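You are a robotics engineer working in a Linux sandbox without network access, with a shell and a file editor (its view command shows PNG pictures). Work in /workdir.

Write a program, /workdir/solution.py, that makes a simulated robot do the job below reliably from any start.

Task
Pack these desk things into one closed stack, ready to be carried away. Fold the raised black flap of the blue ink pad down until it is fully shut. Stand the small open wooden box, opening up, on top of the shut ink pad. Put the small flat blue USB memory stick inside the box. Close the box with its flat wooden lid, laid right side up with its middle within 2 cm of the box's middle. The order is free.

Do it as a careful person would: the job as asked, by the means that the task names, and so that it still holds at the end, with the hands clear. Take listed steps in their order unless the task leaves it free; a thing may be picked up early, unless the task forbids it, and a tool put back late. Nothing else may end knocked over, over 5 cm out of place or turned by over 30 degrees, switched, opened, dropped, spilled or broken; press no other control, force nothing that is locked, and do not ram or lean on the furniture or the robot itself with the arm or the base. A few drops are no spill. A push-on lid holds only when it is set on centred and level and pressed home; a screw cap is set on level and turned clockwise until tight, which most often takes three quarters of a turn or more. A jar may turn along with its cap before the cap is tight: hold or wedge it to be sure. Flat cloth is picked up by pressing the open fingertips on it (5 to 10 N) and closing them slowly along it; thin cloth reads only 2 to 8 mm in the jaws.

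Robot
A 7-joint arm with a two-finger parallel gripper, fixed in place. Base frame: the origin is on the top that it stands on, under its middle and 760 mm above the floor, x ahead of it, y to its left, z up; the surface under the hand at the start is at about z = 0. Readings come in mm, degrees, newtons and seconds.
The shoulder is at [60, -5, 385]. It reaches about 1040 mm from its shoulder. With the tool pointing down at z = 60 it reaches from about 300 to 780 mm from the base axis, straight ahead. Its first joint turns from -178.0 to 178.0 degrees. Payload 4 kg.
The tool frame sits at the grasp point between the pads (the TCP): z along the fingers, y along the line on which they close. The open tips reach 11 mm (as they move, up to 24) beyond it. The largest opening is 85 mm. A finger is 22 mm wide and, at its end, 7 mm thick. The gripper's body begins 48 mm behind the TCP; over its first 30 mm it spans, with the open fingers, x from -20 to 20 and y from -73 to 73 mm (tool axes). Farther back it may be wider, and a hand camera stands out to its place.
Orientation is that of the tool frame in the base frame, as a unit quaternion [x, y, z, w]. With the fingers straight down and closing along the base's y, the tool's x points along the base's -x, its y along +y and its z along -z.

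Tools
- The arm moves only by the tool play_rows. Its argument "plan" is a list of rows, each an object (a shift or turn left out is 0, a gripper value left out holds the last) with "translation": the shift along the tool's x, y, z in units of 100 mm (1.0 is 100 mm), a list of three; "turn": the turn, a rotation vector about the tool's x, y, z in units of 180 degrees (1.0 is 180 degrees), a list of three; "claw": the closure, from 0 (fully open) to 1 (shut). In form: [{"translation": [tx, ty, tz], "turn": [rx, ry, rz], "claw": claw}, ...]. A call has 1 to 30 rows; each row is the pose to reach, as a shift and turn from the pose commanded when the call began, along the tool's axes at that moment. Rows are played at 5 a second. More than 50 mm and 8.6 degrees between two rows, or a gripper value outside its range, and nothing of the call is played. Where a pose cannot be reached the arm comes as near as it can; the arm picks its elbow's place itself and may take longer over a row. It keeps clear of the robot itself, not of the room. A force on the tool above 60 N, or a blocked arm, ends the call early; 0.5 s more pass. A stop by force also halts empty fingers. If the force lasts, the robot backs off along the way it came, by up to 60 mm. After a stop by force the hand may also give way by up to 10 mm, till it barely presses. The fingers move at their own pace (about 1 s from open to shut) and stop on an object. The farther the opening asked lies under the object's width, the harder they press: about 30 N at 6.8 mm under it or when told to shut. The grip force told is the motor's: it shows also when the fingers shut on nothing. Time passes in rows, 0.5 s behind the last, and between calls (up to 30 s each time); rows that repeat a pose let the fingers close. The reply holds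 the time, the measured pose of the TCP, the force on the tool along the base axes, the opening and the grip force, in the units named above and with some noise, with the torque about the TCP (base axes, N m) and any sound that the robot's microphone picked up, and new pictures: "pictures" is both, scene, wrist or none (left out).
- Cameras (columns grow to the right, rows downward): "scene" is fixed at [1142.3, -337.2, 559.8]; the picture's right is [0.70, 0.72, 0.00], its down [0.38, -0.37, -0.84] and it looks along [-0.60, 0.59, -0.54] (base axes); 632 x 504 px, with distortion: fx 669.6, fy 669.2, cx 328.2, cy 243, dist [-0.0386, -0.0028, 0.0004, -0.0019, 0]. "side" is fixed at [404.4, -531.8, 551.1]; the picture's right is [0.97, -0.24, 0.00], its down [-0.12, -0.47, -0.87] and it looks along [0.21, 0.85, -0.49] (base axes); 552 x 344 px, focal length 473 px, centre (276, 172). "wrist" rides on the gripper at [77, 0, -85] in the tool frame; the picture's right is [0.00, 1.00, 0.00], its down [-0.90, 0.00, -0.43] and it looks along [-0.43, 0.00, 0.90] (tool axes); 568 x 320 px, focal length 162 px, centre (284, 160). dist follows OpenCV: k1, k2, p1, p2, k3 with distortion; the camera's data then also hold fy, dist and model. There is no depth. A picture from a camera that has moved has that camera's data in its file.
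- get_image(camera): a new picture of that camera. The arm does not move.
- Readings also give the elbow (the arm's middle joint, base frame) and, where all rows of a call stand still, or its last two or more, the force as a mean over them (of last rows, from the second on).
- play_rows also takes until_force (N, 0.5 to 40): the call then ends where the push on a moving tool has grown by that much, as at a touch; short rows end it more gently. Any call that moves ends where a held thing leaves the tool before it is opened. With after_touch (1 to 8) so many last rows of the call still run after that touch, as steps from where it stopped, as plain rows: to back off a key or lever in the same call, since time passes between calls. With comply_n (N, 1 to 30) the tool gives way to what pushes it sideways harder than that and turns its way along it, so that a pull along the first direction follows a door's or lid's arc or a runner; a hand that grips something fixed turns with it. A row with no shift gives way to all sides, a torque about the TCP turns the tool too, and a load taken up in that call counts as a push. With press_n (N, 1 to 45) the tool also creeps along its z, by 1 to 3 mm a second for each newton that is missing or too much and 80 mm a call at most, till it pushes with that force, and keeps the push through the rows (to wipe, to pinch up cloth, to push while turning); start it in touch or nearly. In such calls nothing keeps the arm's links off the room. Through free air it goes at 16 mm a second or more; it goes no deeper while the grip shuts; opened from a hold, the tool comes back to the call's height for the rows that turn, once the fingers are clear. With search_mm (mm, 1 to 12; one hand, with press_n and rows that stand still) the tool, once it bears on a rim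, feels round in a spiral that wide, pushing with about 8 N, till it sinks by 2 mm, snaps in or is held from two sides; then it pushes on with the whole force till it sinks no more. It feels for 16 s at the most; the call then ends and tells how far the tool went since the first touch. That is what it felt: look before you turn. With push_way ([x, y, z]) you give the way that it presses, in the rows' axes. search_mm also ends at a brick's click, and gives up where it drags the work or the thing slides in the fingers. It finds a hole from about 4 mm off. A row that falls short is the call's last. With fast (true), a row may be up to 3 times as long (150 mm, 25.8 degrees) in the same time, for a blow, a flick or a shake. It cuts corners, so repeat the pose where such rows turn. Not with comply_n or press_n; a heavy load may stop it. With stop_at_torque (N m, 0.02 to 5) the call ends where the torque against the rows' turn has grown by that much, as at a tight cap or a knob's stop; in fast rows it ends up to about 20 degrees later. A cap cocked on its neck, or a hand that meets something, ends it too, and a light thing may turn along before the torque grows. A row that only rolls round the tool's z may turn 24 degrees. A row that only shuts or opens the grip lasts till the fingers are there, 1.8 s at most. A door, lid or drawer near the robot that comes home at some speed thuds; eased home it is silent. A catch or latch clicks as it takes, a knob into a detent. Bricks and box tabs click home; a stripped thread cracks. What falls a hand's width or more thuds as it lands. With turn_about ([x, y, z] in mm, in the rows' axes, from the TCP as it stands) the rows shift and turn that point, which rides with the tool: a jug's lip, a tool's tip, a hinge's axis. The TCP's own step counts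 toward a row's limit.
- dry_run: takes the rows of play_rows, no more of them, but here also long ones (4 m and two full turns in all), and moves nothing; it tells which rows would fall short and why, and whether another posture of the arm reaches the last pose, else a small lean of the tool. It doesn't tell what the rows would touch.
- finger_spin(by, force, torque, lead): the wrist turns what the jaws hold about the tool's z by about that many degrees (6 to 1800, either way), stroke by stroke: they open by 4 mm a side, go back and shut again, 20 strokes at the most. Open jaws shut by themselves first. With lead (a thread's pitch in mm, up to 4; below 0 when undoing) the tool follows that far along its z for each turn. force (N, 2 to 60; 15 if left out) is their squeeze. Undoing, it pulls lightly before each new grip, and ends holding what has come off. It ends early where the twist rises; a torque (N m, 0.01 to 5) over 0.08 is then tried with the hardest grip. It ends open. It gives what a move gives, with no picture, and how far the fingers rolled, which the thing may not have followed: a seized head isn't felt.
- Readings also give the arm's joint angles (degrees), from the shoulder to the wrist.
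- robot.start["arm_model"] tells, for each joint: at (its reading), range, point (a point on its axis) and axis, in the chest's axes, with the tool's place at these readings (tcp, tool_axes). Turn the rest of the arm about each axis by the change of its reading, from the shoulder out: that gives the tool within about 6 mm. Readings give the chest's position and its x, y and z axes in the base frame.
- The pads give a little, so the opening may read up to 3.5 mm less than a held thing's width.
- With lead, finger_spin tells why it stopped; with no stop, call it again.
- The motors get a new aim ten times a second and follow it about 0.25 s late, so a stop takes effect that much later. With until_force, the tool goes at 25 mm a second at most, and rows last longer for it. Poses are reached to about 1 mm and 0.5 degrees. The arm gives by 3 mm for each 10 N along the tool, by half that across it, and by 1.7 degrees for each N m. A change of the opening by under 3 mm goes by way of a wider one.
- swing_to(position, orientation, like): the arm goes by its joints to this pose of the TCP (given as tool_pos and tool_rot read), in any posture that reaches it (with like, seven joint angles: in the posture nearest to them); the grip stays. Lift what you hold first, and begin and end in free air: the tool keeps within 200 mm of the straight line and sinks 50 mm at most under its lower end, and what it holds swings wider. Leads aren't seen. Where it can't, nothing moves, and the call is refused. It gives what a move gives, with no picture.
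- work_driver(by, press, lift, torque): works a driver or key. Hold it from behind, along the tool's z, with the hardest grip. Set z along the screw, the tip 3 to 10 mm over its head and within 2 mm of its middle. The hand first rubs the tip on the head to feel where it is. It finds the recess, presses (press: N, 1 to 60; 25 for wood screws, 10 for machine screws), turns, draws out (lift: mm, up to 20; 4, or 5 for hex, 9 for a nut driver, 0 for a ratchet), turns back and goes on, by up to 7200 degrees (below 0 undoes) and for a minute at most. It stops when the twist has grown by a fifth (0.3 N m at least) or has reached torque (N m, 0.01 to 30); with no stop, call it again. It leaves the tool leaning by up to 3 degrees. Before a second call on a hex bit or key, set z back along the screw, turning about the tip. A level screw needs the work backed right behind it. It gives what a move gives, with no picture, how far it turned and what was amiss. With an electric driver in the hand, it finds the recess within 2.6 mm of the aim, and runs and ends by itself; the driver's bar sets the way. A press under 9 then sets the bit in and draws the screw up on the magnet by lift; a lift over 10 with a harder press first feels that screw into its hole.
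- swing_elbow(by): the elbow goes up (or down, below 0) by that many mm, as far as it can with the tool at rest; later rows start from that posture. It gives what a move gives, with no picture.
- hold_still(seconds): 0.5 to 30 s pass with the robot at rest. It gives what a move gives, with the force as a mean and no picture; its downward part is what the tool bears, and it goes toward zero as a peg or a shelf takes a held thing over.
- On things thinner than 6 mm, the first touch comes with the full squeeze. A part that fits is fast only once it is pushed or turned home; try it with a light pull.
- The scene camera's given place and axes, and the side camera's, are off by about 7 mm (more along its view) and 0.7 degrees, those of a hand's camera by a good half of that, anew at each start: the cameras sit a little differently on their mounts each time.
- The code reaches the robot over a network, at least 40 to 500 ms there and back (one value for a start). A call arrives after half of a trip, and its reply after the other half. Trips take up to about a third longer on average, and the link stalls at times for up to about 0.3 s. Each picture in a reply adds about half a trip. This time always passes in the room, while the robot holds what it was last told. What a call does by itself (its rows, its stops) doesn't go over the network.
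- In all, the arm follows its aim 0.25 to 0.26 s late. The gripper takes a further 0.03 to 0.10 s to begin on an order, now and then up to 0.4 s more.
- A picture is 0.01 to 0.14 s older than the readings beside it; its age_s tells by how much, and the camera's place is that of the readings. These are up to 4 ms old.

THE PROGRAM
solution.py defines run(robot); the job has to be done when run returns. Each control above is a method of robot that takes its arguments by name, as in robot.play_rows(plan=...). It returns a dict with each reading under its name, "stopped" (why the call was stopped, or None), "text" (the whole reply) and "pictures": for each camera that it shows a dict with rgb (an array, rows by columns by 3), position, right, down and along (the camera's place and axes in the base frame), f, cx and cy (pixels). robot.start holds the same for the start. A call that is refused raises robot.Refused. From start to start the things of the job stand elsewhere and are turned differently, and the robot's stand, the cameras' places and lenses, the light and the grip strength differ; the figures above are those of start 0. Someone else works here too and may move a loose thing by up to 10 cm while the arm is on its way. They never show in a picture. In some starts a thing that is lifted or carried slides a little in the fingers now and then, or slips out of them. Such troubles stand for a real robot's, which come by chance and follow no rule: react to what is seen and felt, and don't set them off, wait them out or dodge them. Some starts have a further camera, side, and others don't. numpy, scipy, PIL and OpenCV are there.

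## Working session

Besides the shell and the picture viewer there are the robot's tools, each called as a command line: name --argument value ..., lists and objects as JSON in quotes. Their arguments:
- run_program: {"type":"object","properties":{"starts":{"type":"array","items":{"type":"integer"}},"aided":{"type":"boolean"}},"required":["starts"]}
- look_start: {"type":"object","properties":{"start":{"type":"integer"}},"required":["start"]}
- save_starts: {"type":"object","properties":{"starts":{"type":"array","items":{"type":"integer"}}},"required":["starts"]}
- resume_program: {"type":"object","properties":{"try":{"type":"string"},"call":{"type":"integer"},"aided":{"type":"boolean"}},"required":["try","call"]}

Start 0 reads:
time_s: 0.0
tool_pos: [534.4, 203.2, 269.4]
tool_rot: [0.0, 1.0, 0.0, 0.0]
wrist_force: [-1.1, -0.3, -0.1]
torque: [0.01, 0.03, 0.01]
opening: 85.3
finger_force: 0.1
joint angles: [2.8, 39.9, -35.4, 83.0, 24.2, 64.8, 137.8]
elbow: [325.4, 7.7, 708.6]
chest position: [0.0, 0.2, 385.0]
chest axes: [[1.0, 0.0, 0.0], [0.0, 1.0, 0.0], [0.0, 0.0, 1.0]]
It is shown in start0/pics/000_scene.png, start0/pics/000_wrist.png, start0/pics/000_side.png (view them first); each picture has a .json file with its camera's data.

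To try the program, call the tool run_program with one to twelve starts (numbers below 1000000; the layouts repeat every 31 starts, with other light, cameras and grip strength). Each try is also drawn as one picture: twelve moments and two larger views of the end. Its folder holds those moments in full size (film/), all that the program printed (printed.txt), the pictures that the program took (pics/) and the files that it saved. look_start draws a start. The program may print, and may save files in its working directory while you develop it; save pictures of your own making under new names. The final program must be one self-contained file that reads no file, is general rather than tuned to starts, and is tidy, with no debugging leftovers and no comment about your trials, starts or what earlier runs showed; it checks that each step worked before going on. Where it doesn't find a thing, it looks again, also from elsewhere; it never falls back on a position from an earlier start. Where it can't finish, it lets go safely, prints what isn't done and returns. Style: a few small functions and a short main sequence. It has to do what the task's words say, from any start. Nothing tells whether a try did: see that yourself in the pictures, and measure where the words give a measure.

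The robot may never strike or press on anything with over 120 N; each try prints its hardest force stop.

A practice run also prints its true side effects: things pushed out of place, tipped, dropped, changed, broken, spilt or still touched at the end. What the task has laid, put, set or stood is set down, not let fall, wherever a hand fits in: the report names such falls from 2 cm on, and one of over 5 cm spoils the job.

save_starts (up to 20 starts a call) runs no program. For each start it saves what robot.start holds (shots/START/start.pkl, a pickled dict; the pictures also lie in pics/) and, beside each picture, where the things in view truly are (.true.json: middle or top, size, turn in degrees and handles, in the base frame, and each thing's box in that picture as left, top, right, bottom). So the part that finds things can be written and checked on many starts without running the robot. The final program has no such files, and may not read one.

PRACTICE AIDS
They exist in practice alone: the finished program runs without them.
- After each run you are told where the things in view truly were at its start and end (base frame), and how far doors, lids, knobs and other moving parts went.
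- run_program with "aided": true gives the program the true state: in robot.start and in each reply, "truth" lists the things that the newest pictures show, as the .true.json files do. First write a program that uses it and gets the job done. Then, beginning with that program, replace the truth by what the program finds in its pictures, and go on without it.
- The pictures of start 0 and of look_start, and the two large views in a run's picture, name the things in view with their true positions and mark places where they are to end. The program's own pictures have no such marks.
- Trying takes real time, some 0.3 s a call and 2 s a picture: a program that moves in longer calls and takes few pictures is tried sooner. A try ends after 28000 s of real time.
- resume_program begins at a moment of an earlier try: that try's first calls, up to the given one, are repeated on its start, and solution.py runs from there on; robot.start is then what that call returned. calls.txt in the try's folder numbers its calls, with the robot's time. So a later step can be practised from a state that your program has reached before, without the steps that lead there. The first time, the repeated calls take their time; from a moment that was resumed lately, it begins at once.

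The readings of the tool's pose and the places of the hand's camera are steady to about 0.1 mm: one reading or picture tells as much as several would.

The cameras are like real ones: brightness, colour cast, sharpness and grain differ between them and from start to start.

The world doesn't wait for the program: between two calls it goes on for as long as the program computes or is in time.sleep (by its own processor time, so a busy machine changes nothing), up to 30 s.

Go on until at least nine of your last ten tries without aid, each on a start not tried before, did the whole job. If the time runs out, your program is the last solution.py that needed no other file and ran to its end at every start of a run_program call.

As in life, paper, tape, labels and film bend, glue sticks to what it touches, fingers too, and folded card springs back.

```bash
cd /workdir; ls -laR . | head -50; cat start0/pics/*.json; nproc; python3 -c "import cv2, scipy, numpy; print(cv2.__version__, scipy.__version__, numpy.__version__)"
```

```text
.:
total 16
drwxr-xr-x  4 agent agent 4096 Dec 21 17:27 .
drwxr-xr-x 22 root  root  4096 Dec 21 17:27 ..
drwxr-xr-x  2 agent agent 4096 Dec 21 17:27 pics
drwxr-xr-x  3 agent agent 4096 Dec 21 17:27 start0

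./pics:
total 8
drwxr-xr-x 2 agent agent 4096 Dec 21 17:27 .
drwxr-xr-x 4 agent agent 4096 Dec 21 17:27 ..

./start0:
total 12
drwxr-xr-x 3 agent agent 4096 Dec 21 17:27 .
drwxr-xr-x 4 agent agent 4096 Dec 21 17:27 ..
drwxr-xr-x 2 agent agent 4096 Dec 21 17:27 pics

./start0/pics:
total 1012
drwxr-xr-x 2 agent agent   4096 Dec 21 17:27 .
drwxr-xr-x 3 agent agent   4096 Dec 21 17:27 ..
-rw-r--r-- 1 agent agent    275 Jan  1  1970 000_scene.json
-rw-r--r-- 1 agent agent 466827 Jan  1  1970 000_scene.png
-rw-r--r-- 1 agent agent    195 Jan  1  1970 000_side.json
-rw-r--r-- 1 agent agent 296783 Jan  1  1970 000_side.png
-rw-r--r-- 1 agent agent    192 Jan  1  1970 000_wrist.json
-rw-r--r-- 1 agent agent 247236 Jan  1  1970 000_wrist.png
{"position": [1142.3, -337.2, 559.8], "right": [0.6985, 0.7156, 0.0], "down": [0.3839, -0.3747, -0.8439], "along": [-0.6039, 0.5895, -0.5365], "f": 669.6, "cx": 328.2, "cy": 243.0, "fy": 669.2, "dist": [-0.0386, -0.0028, 0.0004, -0.0019, 0], "model": "radial", "age_s": 0.05}{"position": [404.4, -531.8, 551.1], "right": [0.9696, -0.2447, 0.0], "down": [-0.1193, -0.4728, -0.873], "along": [0.2137, 0.8465, -0.4877], "f": 472.6, "cx": 276.0, "cy": 172.0, "age_s": 0.054}{"position": [457.2, 202.6, 353.9], "right": [-0.0001, 1.0, -0.001], "down": [0.9025, 0.0005, 0.4306], "along": [0.4306, -0.0008, -0.9025], "f": 161.7, "cx": 284.0, "cy": 160.0, "age_s": 0.05}2
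4.12.0 1.16.1 2.3.5
```

View /workdir/start0/pics/000_scene.png

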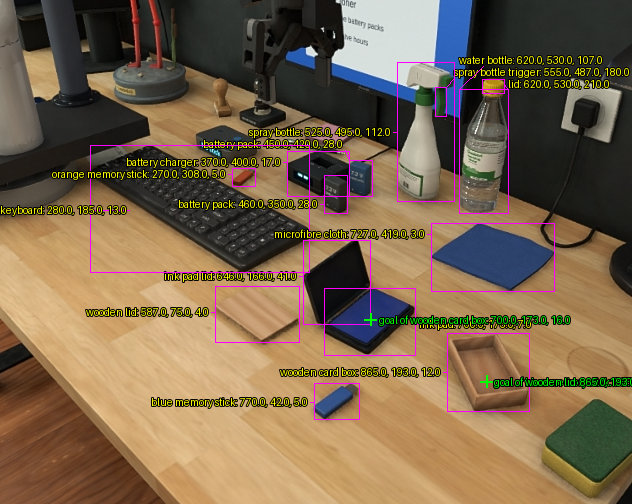

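View /workdir/start0/pics/000_wrist.png

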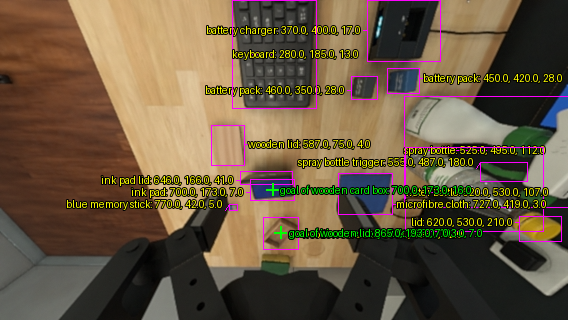

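View /workdir/start0/pics/000_side.png

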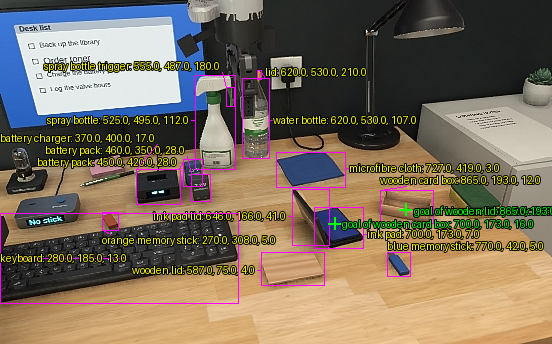

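save_starts --starts '[0,1,2,3,4,5,6,7,8,9,10,11,12,13,14,15,16,17,18,19]'

```text
shots/0: start.pkl, pics/000_scene.true.json, pics/000_wrist.true.json, pics/000_side.true.json
shots/1: start.pkl, pics/000_scene.true.json, pics/000_wrist.true.json, pics/000_side.true.json
shots/2: start.pkl, pics/000_scene.true.json, pics/000_wrist.true.json, pics/000_side.true.json
shots/3: start.pkl, pics/000_scene.true.json, pics/000_wrist.true.json, pics/000_side.true.json
shots/4: start.pkl, pics/000_scene.true.json, pics/000_wrist.true.json, pics/000_side.true.json
shots/5: start.pkl, pics/000_scene.true.json, pics/000_wrist.true.json, pics/000_side.true.json
shots/6: start.pkl, pics/000_scene.true.json, pics/000_wrist.true.json, pics/000_side.true.json
shots/7: start.pkl, pics/000_scene.true.json, pics/000_wrist.true.json, pics/000_side.true.json
shots/8: start.pkl, pics/000_scene.true.json, pics/000_wrist.true.json, pics/000_side.true.json
shots/9: start.pkl, pics/000_scene.true.json, pics/000_wrist.true.json, pics/000_side.true.json
shots/10: start.pkl, pics/000_scene.true.json, pics/000_wrist.true.json, pics/000_side.true.json
shots/11: start.pkl, pics/000_scene.true.json, pics/000_wrist.true.json, pics/000_side.true.json
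shots/12: start.pkl, pics/000_scene.true.json, pics/000_wrist.true.json, pics/000_side.true.json
shots/13: start.pkl, pics/000_scene.true.json, pics/000_wrist.true.json, pics/000_side.true.json
shots/14: start.pkl, pics/000_scene.true.json, pics/000_wrist.true.json, pics/000_side.true.json
shots/15: start.pkl, pics/000_scene.true.json, pics/000_wrist.true.json, pics/000_side.true.json
shots/16: start.pkl, pics/000_scene.true.json, pics/000_wrist.true.json, pics/000_side.true.json
shots/17: start.pkl, pics/000_scene.true.json, pics/000_wrist.true.json, pics/000_side.true.json
shots/18: start.pkl, pics/000_scene.true.json, pics/000_wrist.true.json, pics/000_side.true.json
shots/19: start.pkl, pics/000_scene.true.json, pics/000_wrist.true.json, pics/000_side.true.json
```

```bash
cd /workdir; ls -R shots/0 shots/1; cat shots/0/pics/000_scene.true.json; python3 -c "
import pickle
d=pickle.load(open('shots/0/start.pkl','rb'))
for k,v in d.items():
    if k=='pictures':
        for c,p in v.items(): print(c,{a:(b if a!='rgb' else b.shape) for a,b in p.items()})
    else: print(k,v)
"
```

```text
shots/0:
pics
start.pkl

shots/0/pics:
000_scene.json
000_scene.png
000_scene.true.json
000_side.json
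000_side.png
000_side.true.json
000_wrist.json
000_wrist.png
000_wrist.true.json

shots/1:
pics
start.pkl

shots/1/pics:
000_scene.json
000_scene.png
000_scene.true.json
000_side.json
000_side.png
000_side.true.json
000_wrist.json
000_wrist.png
000_wrist.true.json
{"time_s": 0.0, "things": [{"name": "ink pad lid", "centre": [646.0, 166.0, 41.0], "handles": [[635.0, 165.0, 75.0]], "moves": "turns", "axis": [0.12, -0.99, 0.0], "pivot": [663.0, 169.0, 8.0], "now": 110.1, "shut_open": [0.0, 180.0], "box": [303, 240, 370, 324]}, {"name": "wooden card box", "centre": [865.0, 193.0, 12.0], "size": [98.0, 62.0, 24.0], "yaw": 145.0, "tilt": 0, "foot_top_z": [0.0, 24.0], "box": [447, 333, 529, 411]}, {"name": "ink pad", "centre": [700.0, 173.0, 7.0], "size": [110.0, 72.0, 13.0], "yaw": 97.0, "tilt": 0, "foot_top_z": [0.0, 13.0], "box": [324, 288, 415, 355]}, {"name": "blue memory stick", "centre": [770.0, 42.0, 5.0], "size": [19.0, 10.0, 57.0], "yaw": 0.0, "tilt": 90, "foot_top_z": [0.0, 10.0], "box": [314, 383, 359, 419]}, {"name": "wooden lid", "centre": [587.0, 75.0, 4.0], "size": [98.0, 62.0, 8.0], "yaw": 0.0, "tilt": 0, "foot_top_z": [0.0, 8.0], "box": [215, 286, 299, 342]}, {"name": "battery pack", "centre": [460.0, 350.0, 28.0], "size": [36.0, 20.0, 55.0], "yaw": 0.0, "tilt": 0, "foot_top_z": [0.0, 55.0], "box": [324, 175, 347, 213]}, {"name": "spray bottle trigger", "centre": [555.0, 487.0, 180.0], "handles": [[561.0, 485.0, 175.0]], "moves": "turns", "axis": [0.26, 0.97, 0.0], "pivot": [551.0, 488.0, 203.0], "now": -0.0, "shut_open": [0.0, 20.0], "box": [435, 87, 446, 116]}, {"name": "battery pack", "centre": [450.0, 420.0, 28.0], "size": [36.0, 20.0, 55.0], "yaw": 10.0, "tilt": 0, "foot_top_z": [0.0, 55.0], "box": [349, 160, 372, 196]}, {"name": "lid", "centre": [620.0,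 530.0, 210.0], "size": [32.0, 32.0, 13.0], "yaw": 0.0, "tilt": 0, "foot_top_z": [204.0, 217.0], "box": [482, 79, 504, 93]}, {"name": "spray bottle", "centre": [525.0, 495.0, 112.0], "size": [99.0, 52.0, 225.0], "yaw": 165.0, "tilt": 0, "foot_top_z": [0.0, 225.0], "box": [397, 62, 454, 201]}, {"name": "battery charger", "centre": [370.0, 400.0, 17.0], "size": [90.0, 80.0, 34.0], "yaw": 0.0, "tilt": 0, "foot_top_z": [0.0, 34.0], "box": [287, 151, 349, 196]}, {"name": "keyboard", "centre": [280.0, 185.0, 13.0], "size": [440.0, 135.0, 26.0], "yaw": 1.0, "tilt": 0, "foot_top_z": [0.0, 26.0], "box": [90, 145, 309, 272]}, {"name": "water bottle", "centre": [620.0, 530.0, 107.0], "size": [64.0, 64.0, 213.0], "yaw": 0.0, "tilt": 0, "foot_top_z": [0.0, 213.0], "box": [459, 89, 508, 213]}, {"name": "orange memory stick", "centre": [270.0, 308.0, 5.0], "size": [19.0, 10.0, 57.0], "yaw": 20.0, "tilt": 90, "foot_top_z": [0.0, 10.0], "box": [232, 168, 255, 186]}, {"name": "microfibre cloth", "centre": [727.0, 419.0, 3.0], "corners": [[789.0, 487.0, 3.0], [659.0, 476.0, 3.0], [665.0, 347.0, 3.0], [794.0, 358.0, 5.0]], "top_z": 5.0, "box": [431, 223, 554, 291]}]}stopped None
text time_s: 0.0
tool_pos: [534.4, 203.2, 269.4]
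tool_rot: [0.0, 1.0, 0.0, 0.0]
wrist_force: [-1.1, -0.3, -0.1]
torque: [0.01, 0.03, 0.01]
opening: 85.3
finger_force: 0.1
joint angles: [2.8, 39.9, -35.4, 83.0, 24.2, 64.8, 137.8]
elbow: [325.4, 7.7, 708.6]
chest position: [0.0, 0.2, 385.0]
chest axes: [[1.0, 0.0, 0.0], [0.0, 1.0, 0.0], [0.0, 0.0, 1.0]]
time_s 0.0
tool_pos [534.4, 203.2, 269.4]
tool_rot [0.0, 1.0, 0.0, 0.0]
wrist_force [-1.1, -0.3, -0.1]
torque [0.01, 0.03, 0.01]
opening 85.3
finger_force 0.1
joint angles [2.8, 39.9, -35.4, 83.0, 24.2, 64.8, 137.8]
elbow [325.4, 7.7, 708.6]
chest position [0.0, 0.2, 385.0]
chest axes [[1.0, 0.0, 0.0], [0.0, 1.0, 0.0], [0.0, 0.0, 1.0]]
scene {'position': array([1142.3, -337.2,  559.8]), 'right': array([0.6985, 0.7156, 0.    ]), 'down': array([ 0.3839, -0.3747, -0.8439]), 'along': array([-0.6039,  0.5895, -0.5365]), 'f': 669.6, 'cx': 328.2, 'cy': 243.0, 'fy': 669.2, 'dist': array([-0.0386, -0.0028,  0.0004, -0.0019,  0.    ]), 'model': 'radial', 'age_s': 0.05, 'rgb': (504, 632, 3)}
wrist {'position': array([457.2, 202.6, 353.9]), 'right': array([-1.e-04,  1.e+00, -1.e-03]), 'down': array([9.025e-01, 5.000e-04, 4.306e-01]), 'along': array([ 4.306e-01, -8.000e-04, -9.025e-01]), 'f': 161.7, 'cx': 284.0, 'cy': 160.0, 'age_s': 0.05, 'rgb': (320, 568, 3)}
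side {'position': array([ 404.4, -531.8,  551.1]), 'right': array([ 0.9696, -0.2447,  0.    ]), 'down': array([-0.1193, -0.4728, -0.873 ]), 'along': array([ 0.2137,  0.8465, -0.4877]), 'f': 472.6, 'cx': 276.0, 'cy': 172.0, 'age_s': 0.054, 'rgb': (344, 552, 3)}
arm_model {'at': [2.83, 39.88, -35.37, 82.99, 24.22, 64.83, 137.76], 'range': [[-175.0, 175.0], [-126.0, 126.0], [-175.0, 175.0], [2.0, 145.0], [-175.0, 175.0], [-117.0, 117.0], [-175.0, 175.0]], 'point': [[60.0, 0.0, -128.3], [60.3, -5.4, 0.0], [195.3, -5.1, 161.5], [327.0, 6.6, 325.3], [463.5, 138.5, 239.0], [534.4, 203.1, 193.9], [534.3, 203.2, 26.5]], 'axis': [[0.0, 0.0, 1.0], [-0.0494, 0.9988, 0.0], [-0.6404, -0.0317, -0.7674], [-0.4839, 0.7925, 0.3712], [-0.6701, -0.6084, 0.4253], [-0.6722, 0.7404, -0.0001], [-0.0001, 0.0, 1.0]], 'slides': [False, False, False, False, False, False, False], 'tcp': [534.3, 203.2, -115.6], 'tool_axes': [[-1.0, 0.0001, -0.0001], [0.0001, 1.0, 0.0], [0.0001, 0.0, -1.0]]}
```

save_starts --starts '[20,21,22,23,24,25,26,27,28,29,30,31,32,33,34,35,36,37,38,39]'

```text
shots/20: start.pkl, pics/000_scene.true.json, pics/000_wrist.true.json, pics/000_side.true.json
shots/21: start.pkl, pics/000_scene.true.json, pics/000_wrist.true.json, pics/000_side.true.json
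shots/22: start.pkl, pics/000_scene.true.json, pics/000_wrist.true.json, pics/000_side.true.json
shots/23: start.pkl, pics/000_scene.true.json, pics/000_wrist.true.json, pics/000_side.true.json
shots/24: start.pkl, pics/000_scene.true.json, pics/000_wrist.true.json, pics/000_side.true.json
shots/25: start.pkl, pics/000_scene.true.json, pics/000_wrist.true.json, pics/000_side.true.json
shots/26: start.pkl, pics/000_scene.true.json, pics/000_wrist.true.json, pics/000_side.true.json
shots/27: start.pkl, pics/000_scene.true.json, pics/000_wrist.true.json, pics/000_side.true.json
shots/28: start.pkl, pics/000_scene.true.json, pics/000_wrist.true.json, pics/000_side.true.json
shots/29: start.pkl, pics/000_scene.true.json, pics/000_wrist.true.json, pics/000_side.true.json
shots/30: start.pkl, pics/000_scene.true.json, pics/000_wrist.true.json, pics/000_side.true.json
shots/31: start.pkl, pics/000_scene.true.json, pics/000_wrist.true.json, pics/000_side.true.json
shots/32: start.pkl, pics/000_scene.true.json, pics/000_wrist.true.json, pics/000_side.true.json
shots/33: start.pkl, pics/000_scene.true.json, pics/000_wrist.true.json, pics/000_side.true.json
shots/34: start.pkl, pics/000_scene.true.json, pics/000_wrist.true.json, pics/000_side.true.json
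shots/35: start.pkl, pics/000_scene.true.json, pics/000_wrist.true.json, pics/000_side.true.json
shots/36: start.pkl, pics/000_scene.true.json, pics/000_wrist.true.json, pics/000_side.true.json
shots/37: start.pkl, pics/000_scene.true.json, pics/000_wrist.true.json, pics/000_side.true.json
shots/38: start.pkl, pics/000_scene.true.json, pics/000_wrist.true.json, pics/000_side.true.json
shots/39: start.pkl, pics/000_scene.true.json, pics/000_wrist.true.json, pics/000_side.true.json
```

```bash
cd /workdir; cat > summ.py <<'E'
import json,pickle,sys,glob,os
for s in sorted(int(os.path.basename(p)) for p in glob.glob('shots/*')):
    d=pickle.load(open(f'shots/{s}/start.pkl','rb'))
    T={}
    for f in glob.glob(f'shots/{s}/pics/*.true.json'):
        for t in json.load(open(f))['things']: T[t['name']]=t
    o=f"{s:2d} tcp {d['tool_pos']} {'side' if 'side' in d['pictures'] else '    '} "
    for n in ['ink pad','wooden card box','wooden lid','blue memory stick']:
        t=T.get(n)
        o+=f"| {t['centre']} {t['yaw']} " if t else '| none'
    t=T.get('ink pad lid'); o+=f"| {t['now']} {t['axis']}"
    print(o.replace('.0',''))
E
python3 summ.py
```

```text
 0 tcp [534.4, 203.2, 269.4] side | [700, 173, 7] 97 | [865, 193, 12] 145 | [587, 75, 4] 0 | [770, 42, 5] 0 | 110.1 [0.12, -0.99, 0]
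 1 tcp [471.7, 284.4, 265.8] side | [628, 147, -33] -98 | [478, 79, -28] -13 | [553, 336, -36] -180 | [480, 308, -35] -180 | 110.1 [0.14, 0.99, 0]
 2 tcp [54.6, 540.7, 249.2] side | [303, 529, 7] -119 | [395, 682, 12] -61 | [552, 467, 4] 45 | [515, 574, 5] 45 | 110.1 [0.48, 0.87, 0]
 3 tcp [381.9, 389.7, 303.7] side | [499, 149, 7] -104 | [662, 195, 12] 142 | [537, 36, 4] 0 | [620, 92, 5] 0 | 110.1 [0.23, 0.97, 0]
 4 tcp [432, 329.7, 259.6] side | [555, 126, 7] 93 | [564, 352, 12] -12 | [437, 25, 4] 0 | [620, 92, 5] 0 | 110.1 [06, -1, 0]
 5 tcp [515.2, 80, 310.2] side | [438, 82, 7] -86 | [618, 278, 12] 155 | [387, -29, 4] 0 | [620, 92, 5] 0 | 110.1 [-06, 1, 0]
 6 tcp [433.3, 87.5, 289.5] side | [669, 182, -33] 24 | [483, 151, -28] -149 | [707, 283, -36] 180 | [480, 308, -35] 180 | 110.1 [-0.91, -0.41, 0]
 7 tcp [458.6, 293.8, 294.6] side | [597, 200, 7] 11 | [640, 300, 12] 0 | [487, 34, 4] 0 | [620, 92, 5] 0 | 110.1 [-0.98, -0.19, 0]
 8 tcp [392.8, 321.4, 235.4] side | [627, 228, 7] -102 | [768, 333, 12] -17 | [536, 108, 4] 0 | [820, 92, 5] 0 | 110.1 [0.2, 0.98, 0]
 9 tcp [334.8, 298.9, 304.1] side | [645, 246, 7] -157 | [830, 217, 12] 173 | [784, 10, 4] 0 | [820, 92, 5] 0 | 110.1 [0.92, 0.4, 0]
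10 tcp [510.9, -185, 321.9] side | [724, 76, 7] -118 | [833, 268, 12] -16 | [539, 21, 4] 0 | [820, 92, 5] 0 | 110.1 [0.46, 0.89, 0]
11 tcp [559.4, -139.1, 276.6] side | [437, 250, 7] -139 | [584, 257, 12] -115 | [546, 112, 4] 0 | [620, 92, 5] 0 | 110.1 [0.75, 0.66, 0]
12 tcp [502.6, -206.8, 210.1] side | [668, 157, -33] 54 | [533, 133, -28] 89 | [600, 385, -36] 180 | [480, 308, -35] 180 | 110.1 [-0.59, -0.81, 0]
13 tcp [283.2, 449.7, 292.6] side | [488, 198, 7] -84 | [630, 253, 12] 128 | [450, 7, 4] 0 | [620, 92, 5] 0 | 110.1 [-0.11, 0.99, 0]
14 tcp [360.9, 237.8, 324.2] side | [627, 194, 7] 153 | [622, 336, 12] 34 | [448, 12, 4] 0 | [620, 92, 5] 0 | 110.1 [0.89, -0.46, 0]
15 tcp [536.1, -89.1, 253.8] side | [477, 273, 7] -131 | [706, 260, 12] 168 | [344, 77, 4] 0 | [620, 92, 5] 0 | 110.1 [0.65, 0.76, 0]
16 tcp [310.3, 455.4, 297.8] side | [524, 124, 7] -15 | [607, 301, 12] -80 | [422, 28, 4] 0 | [620, 92, 5] 0 | 110.1 [-0.97, 0.26, 0]
17 tcp [491.5, 285.1, 310.3] side | [454, 286, 7] 126 | [615, 291, 12] 32 | [412, 57, 4] 0 | [620, 92, 5] 0 | 110.1 [0.59, -0.81, 0]
18 tcp [537.5, 80.2, 305.1] side | [578, 357, -33] 121 | [493, 202, -28] -159 | [655, 478, -36] 180 | [480, 358, -35] 180 | 110.1 [0.52, -0.85, 0]
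19 tcp [498.5, 243.9, 290] side | [542, 163, 7] -66 | [736, 237, 12] -102 | [438, 24, 4] 0 | [620, 92, 5] 0 | 110.1 [-0.4, 0.92, 0]
20 tcp [437.2, 157.4, 229.2] side | [677, 210, -33] 112 | [539, 166, -28] -131 | [782, 348, -36] 180 | [480, 308, -35] 180 | 110.1 [0.37, -0.93, 0]
21 tcp [333.2, 354.3, 222] side | [640, 114, -33] 47 | [506, 135, -28] 157 | [785, 314, -36] 180 | [480, 308, -35] 180 | 110.1 [-0.69, -0.73, 0]
22 tcp [510.4, 47.3, 305.2] side | [635, 285, -33] 111 | [359, 150, -28] -87 | [659, 404, -36] 180 | [480, 308, -35] 180 | 110.1 [0.35, -0.94, 0]
23 tcp [400.9, 191.9, 271.2] side | [654, 274, -33] 175 | [392, 203, -28] -163 | [716, 437, -36] 180 | [480, 358, -35] 180 | 110.1 [1, -09, 0]
24 tcp [559.7, 54.1, 295.5] side | [423, 123, 7] -82 | [617, 246, 12] -111 | [540, 92, 4] 0 | [620, 92, 5] 0 | 110.1 [-0.15, 0.99, 0]
25 tcp [476.2, 261.8, 345] side | [484, 178, 7] 168 | [498, 337, 12] 20 | [389, 66, 4] 0 | [620, 92, 5] 0 | 110.1 [0.98, -0.2, 0]
26 tcp [-18.6, 434.6, 268.2] side | [230, 555, 7] -123 | [337, 696, 12] 129 | [474, 492, 4] 45 | [445, 574, 5] 45 | 110.1 [0.54, 0.84, 0]
27 tcp [530.1, 120.1, 299.8] side | [651, 197, 7] 151 | [648, 342, 12] -93 | [371, 119, 4] 0 | [620, 92, 5] 0 | 110.1 [0.87, -0.49, 0]
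28 tcp [533.2, -105, 265.4] side | [549, 134, 7] 88 | [610, 306, 12] 70 | [531, -30, 4] 0 | [620, 92, 5] 0 | 110.1 [-04, -1, 0]
29 tcp [405.7, 221.3, 309.5] side | [382, 200, 7] -178 | [440, 300, 12] 0 | [408, -17, 4] 0 | [420, 92, 5] 0 | 110.1 [1, 03, 0]
30 tcp [536.2, -47.3, 243.9] side | [678, 214, -33] -6 | [551, 200, -28] 175 | [640, 305, -36] 180 | [480, 308, -35] 180 | 110.1 [-1, 0.1, 0]
31 tcp [391, 302.5, 334.4] side | [700, 173, 7] 97 | [865, 193, 12] 145 | [587, 75, 4] 0 | [770, 42, 5] 0 | 110.1 [0.12, -0.99, 0]
32 tcp [380.2, 232.9, 238.3] side | [628, 147, -33] -98 | [478, 79, -28] -13 | [553, 336, -36] 180 | [480, 308, -35] 180 | 110.1 [0.14, 0.99, 0]
33 tcp [174.3, 425.7, 307.2] side | [303, 529, 7] -119 | [395, 682, 12] -61 | [552, 467, 4] 45 | [515, 574, 5] 45 | 110.1 [0.48, 0.87, 0]
34 tcp [319.4, 377.9, 251.6] side | [499, 149, 7] -104 | [662, 195, 12] 142 | [537, 36, 4] 0 | [620, 92, 5] 0 | 110.1 [0.23, 0.97, 0]
35 tcp [425.8, 195.1, 268.2] side | [555, 126, 7] 93 | [564, 352, 12] -11 | [437, 25, 4] 0 | [620, 92, 5] 0 | 110.1 [06, -1, 0]
36 tcp [298.7, 320.6, 338.9] side | [438, 82, 7] -86 | [618, 278, 12] 155 | [387, -29, 4] 0 | [620, 92, 5] 0 | 110.1 [-06, 1, 0]
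37 tcp [531.6, -55, 269.8] side | [669, 182, -33] 24 | [483, 151, -28] -149 | [707, 283, -36] 180 | [480, 308, -35] 180 | 110.1 [-0.91, -0.41, 0]
38 tcp [543.2, -4.7, 319.4] side | [597, 200, 7] 11 | [640, 300, 12] 0 | [487, 34, 4] 0 | [620, 92, 5] 0 | 110.1 [-0.98, -0.19, 0]
39 tcp [453.9, -211, 345.2] side | [627, 228, 7] -102 | [768, 333, 12] -17 | [536, 108, 4] 0 | [820, 92, 5] 0 | 110.1 [0.2, 0.98, 0]
```

```bash
cd /workdir; cat > mont.py <<'E'
import pickle,sys,numpy as np,cv2
def mont(ims,cols,out,sc=1):
    ims=[cv2.resize(i,None,fx=sc,fy=sc,interpolation=cv2.INTER_CUBIC if sc>1 else cv2.INTER_AREA) for i in ims]
    h=max(i.shape[0] for i in ims); w=max(i.shape[1] for i in ims)
    rows=(len(ims)+cols-1)//cols
    M=np.zeros((rows*h,cols*w,3),np.uint8)
    for k,i in enumerate(ims):
        M[k//cols*h:k//cols*h+i.shape[0],k%cols*w:k%cols*w+i.shape[1]]=i
    cv2.imwrite(out,M[...,::-1])
if __name__=='__main__':
    cam=sys.argv[1]; ims=[]
    for s in sys.argv[3:]:
        d=pickle.load(open(f'shots/{s}/start.pkl','rb'))
        i=d['pictures'][cam]['rgb'].copy(); cv2.putText(i,s,(5,25),0,0.9,(255,255,0),2); ims.append(i)
    mont(ims,3,sys.argv[2])
E
mkdir -p v; python3 mont.py scene v/a.png 0 1 2 3 4 5 6 7 8;python3 mont.py scene v/b.png 9 10 11 12 13 14 15 16 17; python3 mont.py scene v/c.png 18 19 20 21 22 23 24 25 26
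```

```text
(no output)
```

View /workdir/v/a.png

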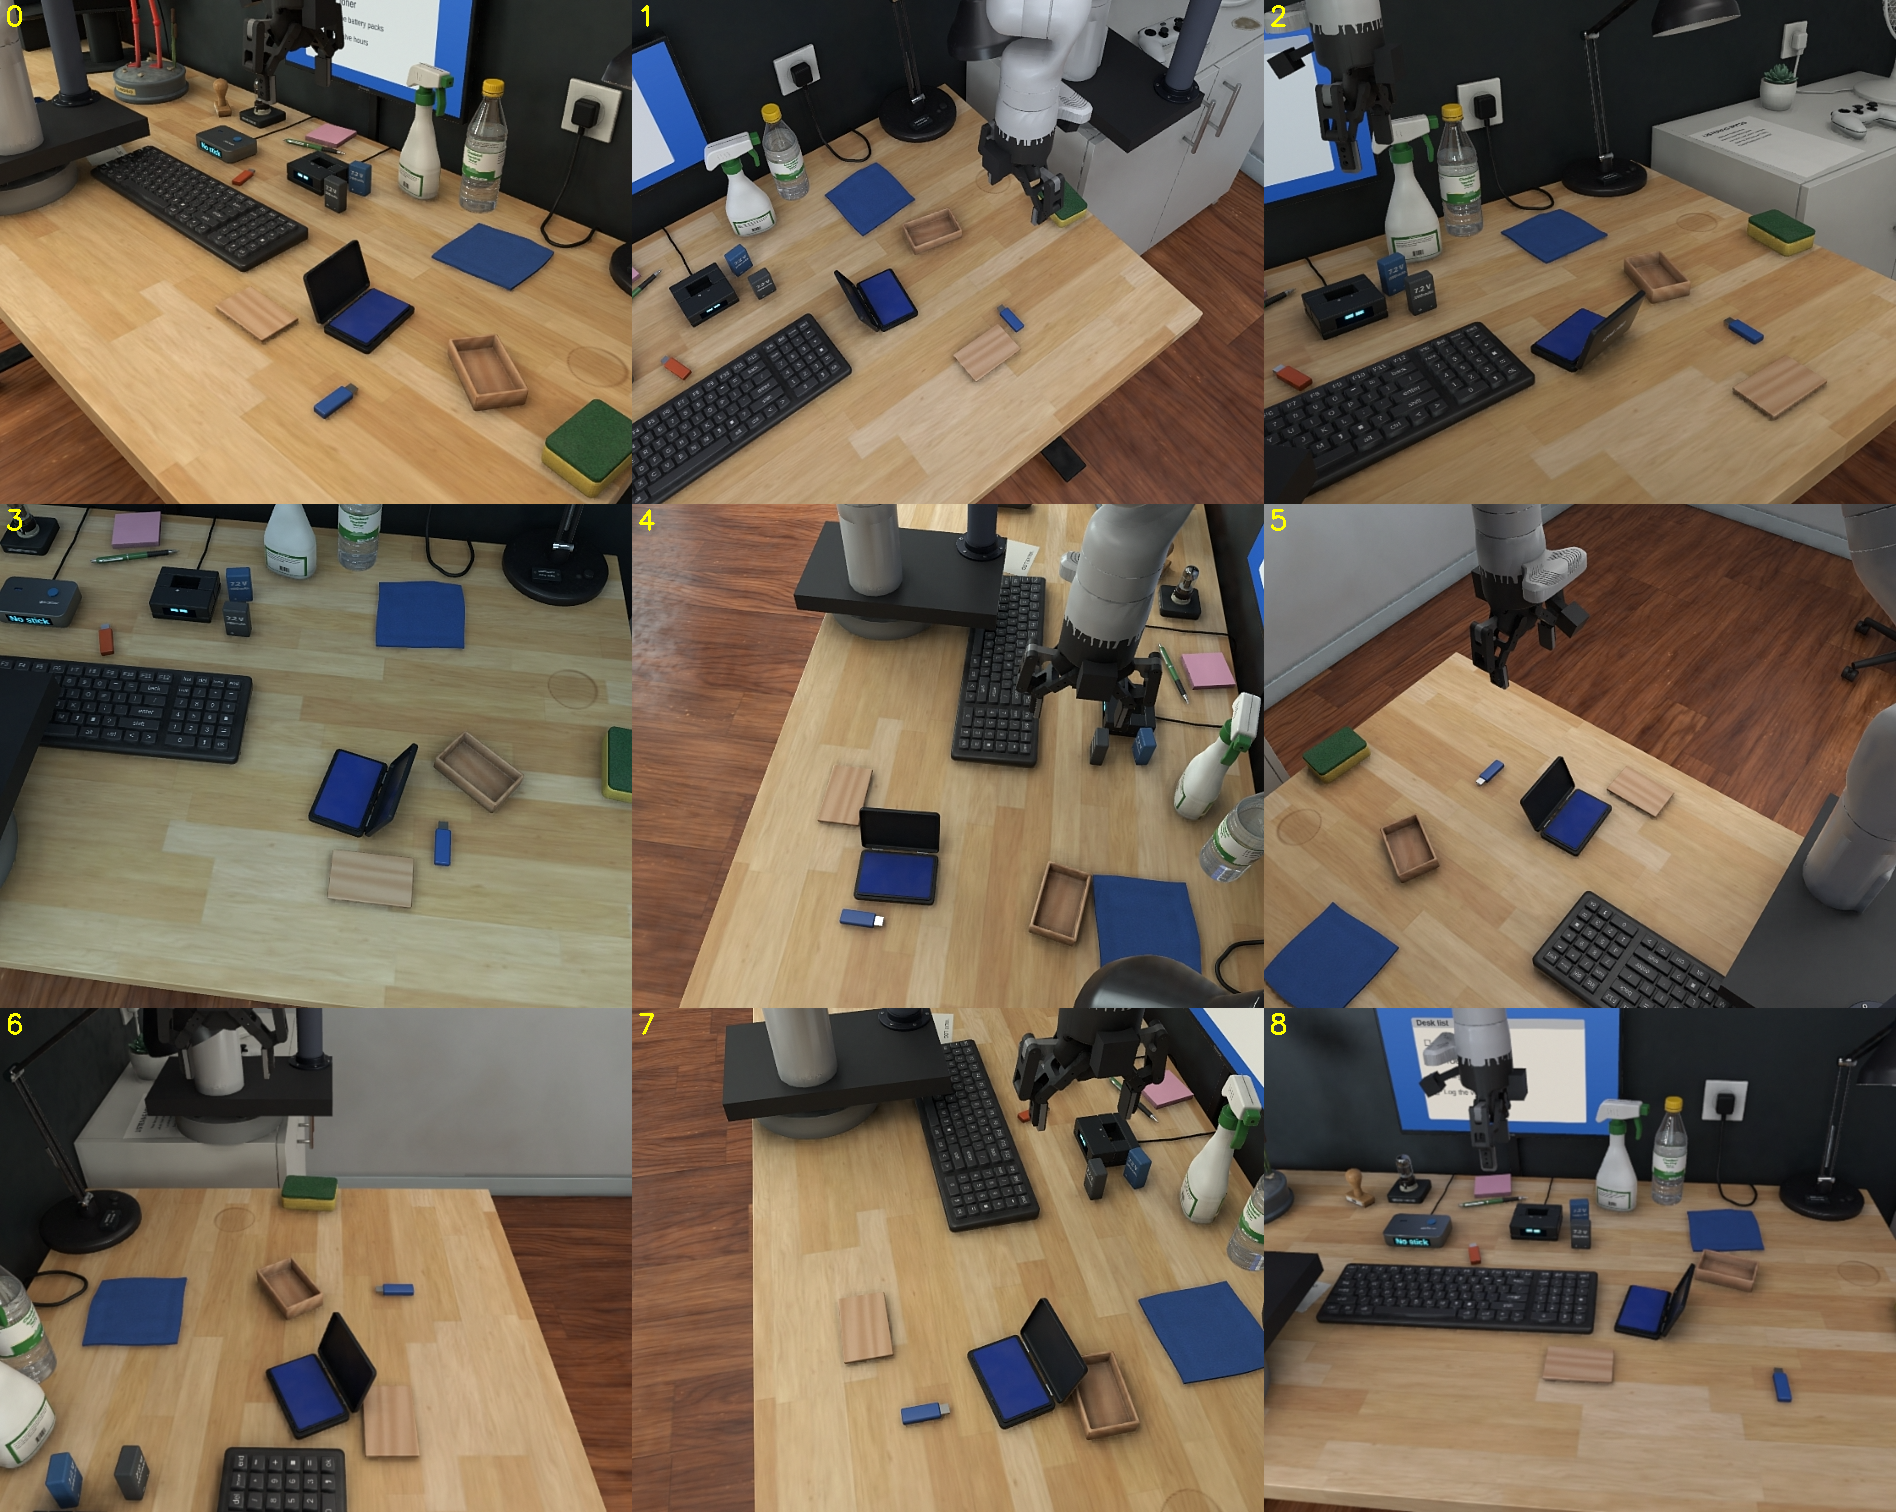

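View /workdir/v/b.png

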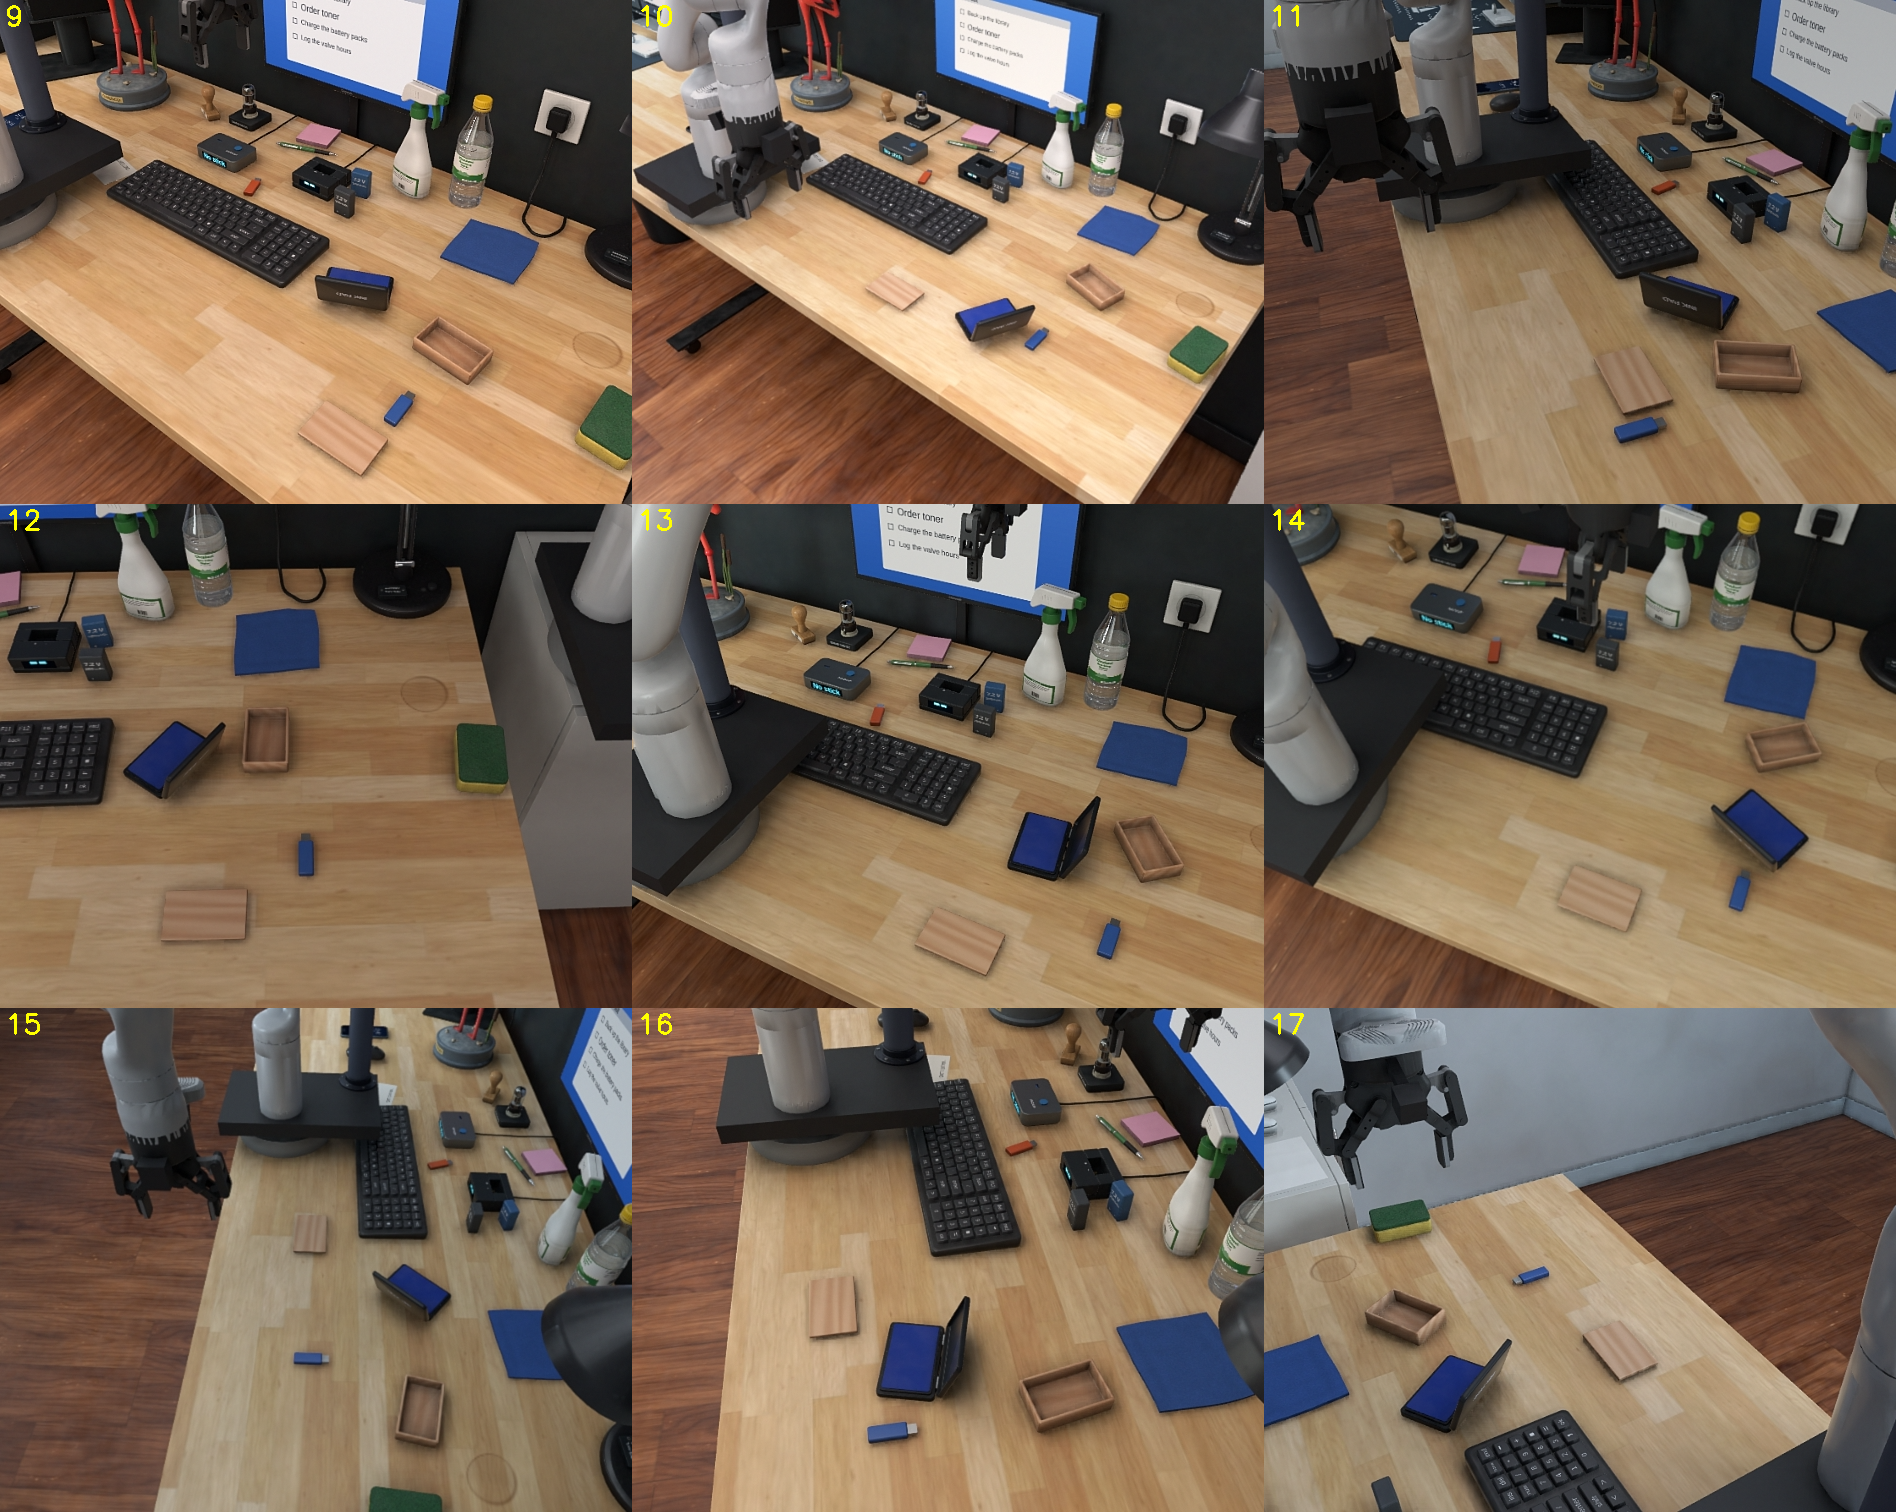

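View /workdir/v/c.png

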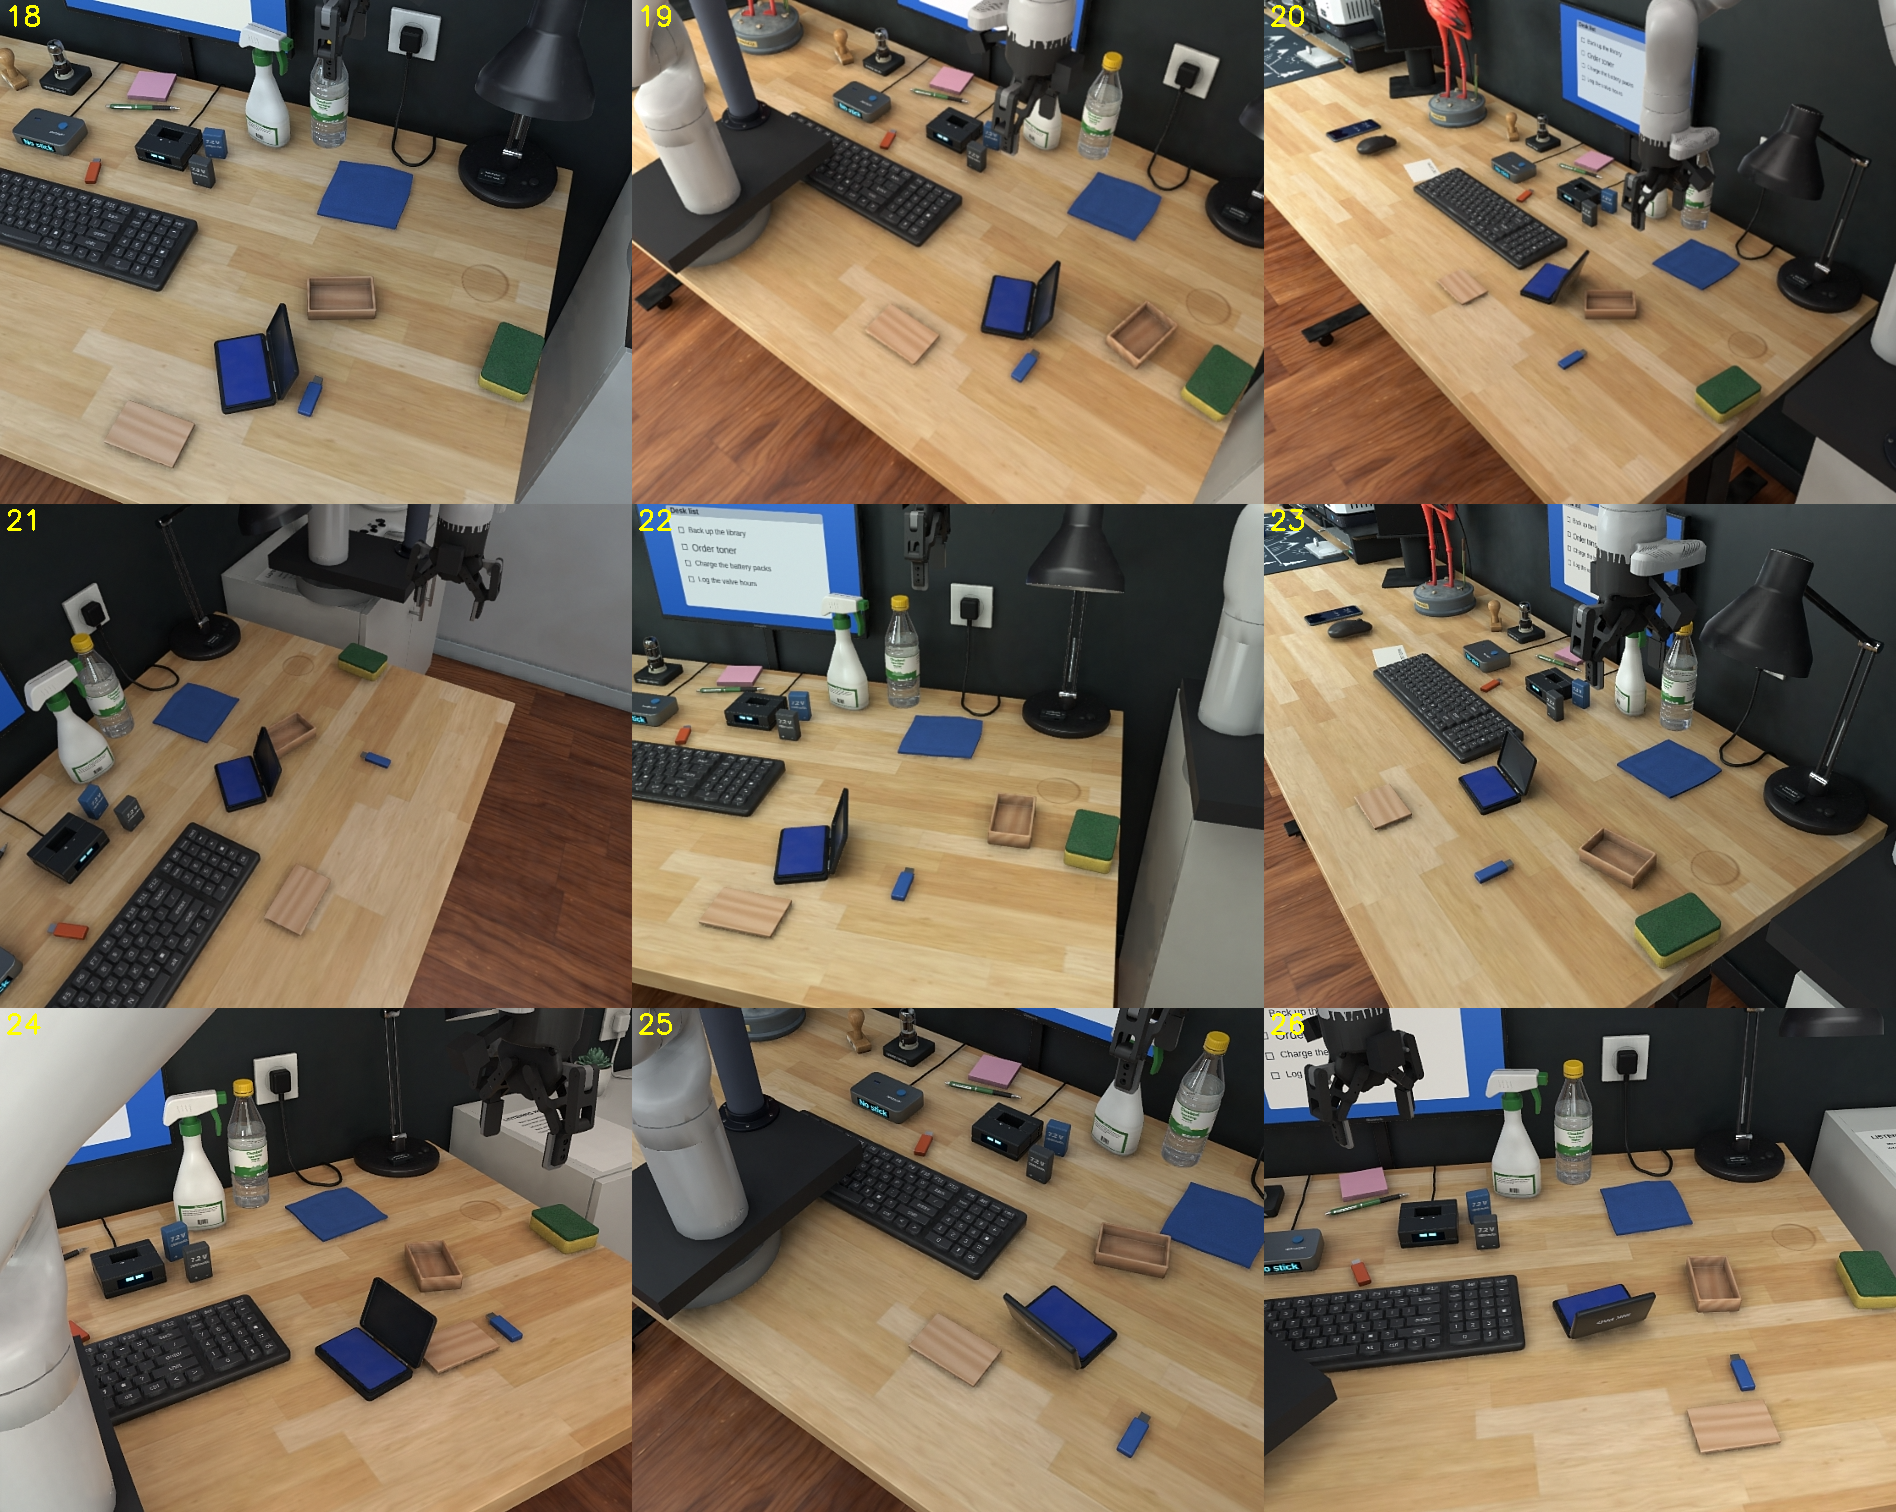

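```bash
cd /workdir; python3 mont.py wrist v/a.png 0 1 2 3 4 5 6 7 8 9 10 11; python3 mont.py side v/b.png 0 1 2 3 4 5 6 7 8 9 10 11
cat > crops.py <<'E'
import json,pickle,numpy as np,cv2
from mont import mont
ims=[]
for s in [0,3,7,11,16,24]:
    d=pickle.load(open(f'shots/{s}/start.pkl','rb'))
    T={t['name']:t for t in json.load(open(f'shots/{s}/pics/000_scene.true.json'))['things']}
    for n in ['ink pad','wooden card box','wooden lid','blue memory stick']:
        b=T[n]['box']; cx=(b[0]+b[2])//2; cy=(b[1]+b[3])//2-(15 if n=='ink pad' else 0)
        im=np.pad(d['pictures']['scene']['rgb'],((80,80),(80,80),(0,0)))
        ims.append(im[cy+20:cy+140,cx+20:cx+140])
mont(ims,4,'v/c.png',3)
E
python3 crops.py
```

```text
(no output)
```

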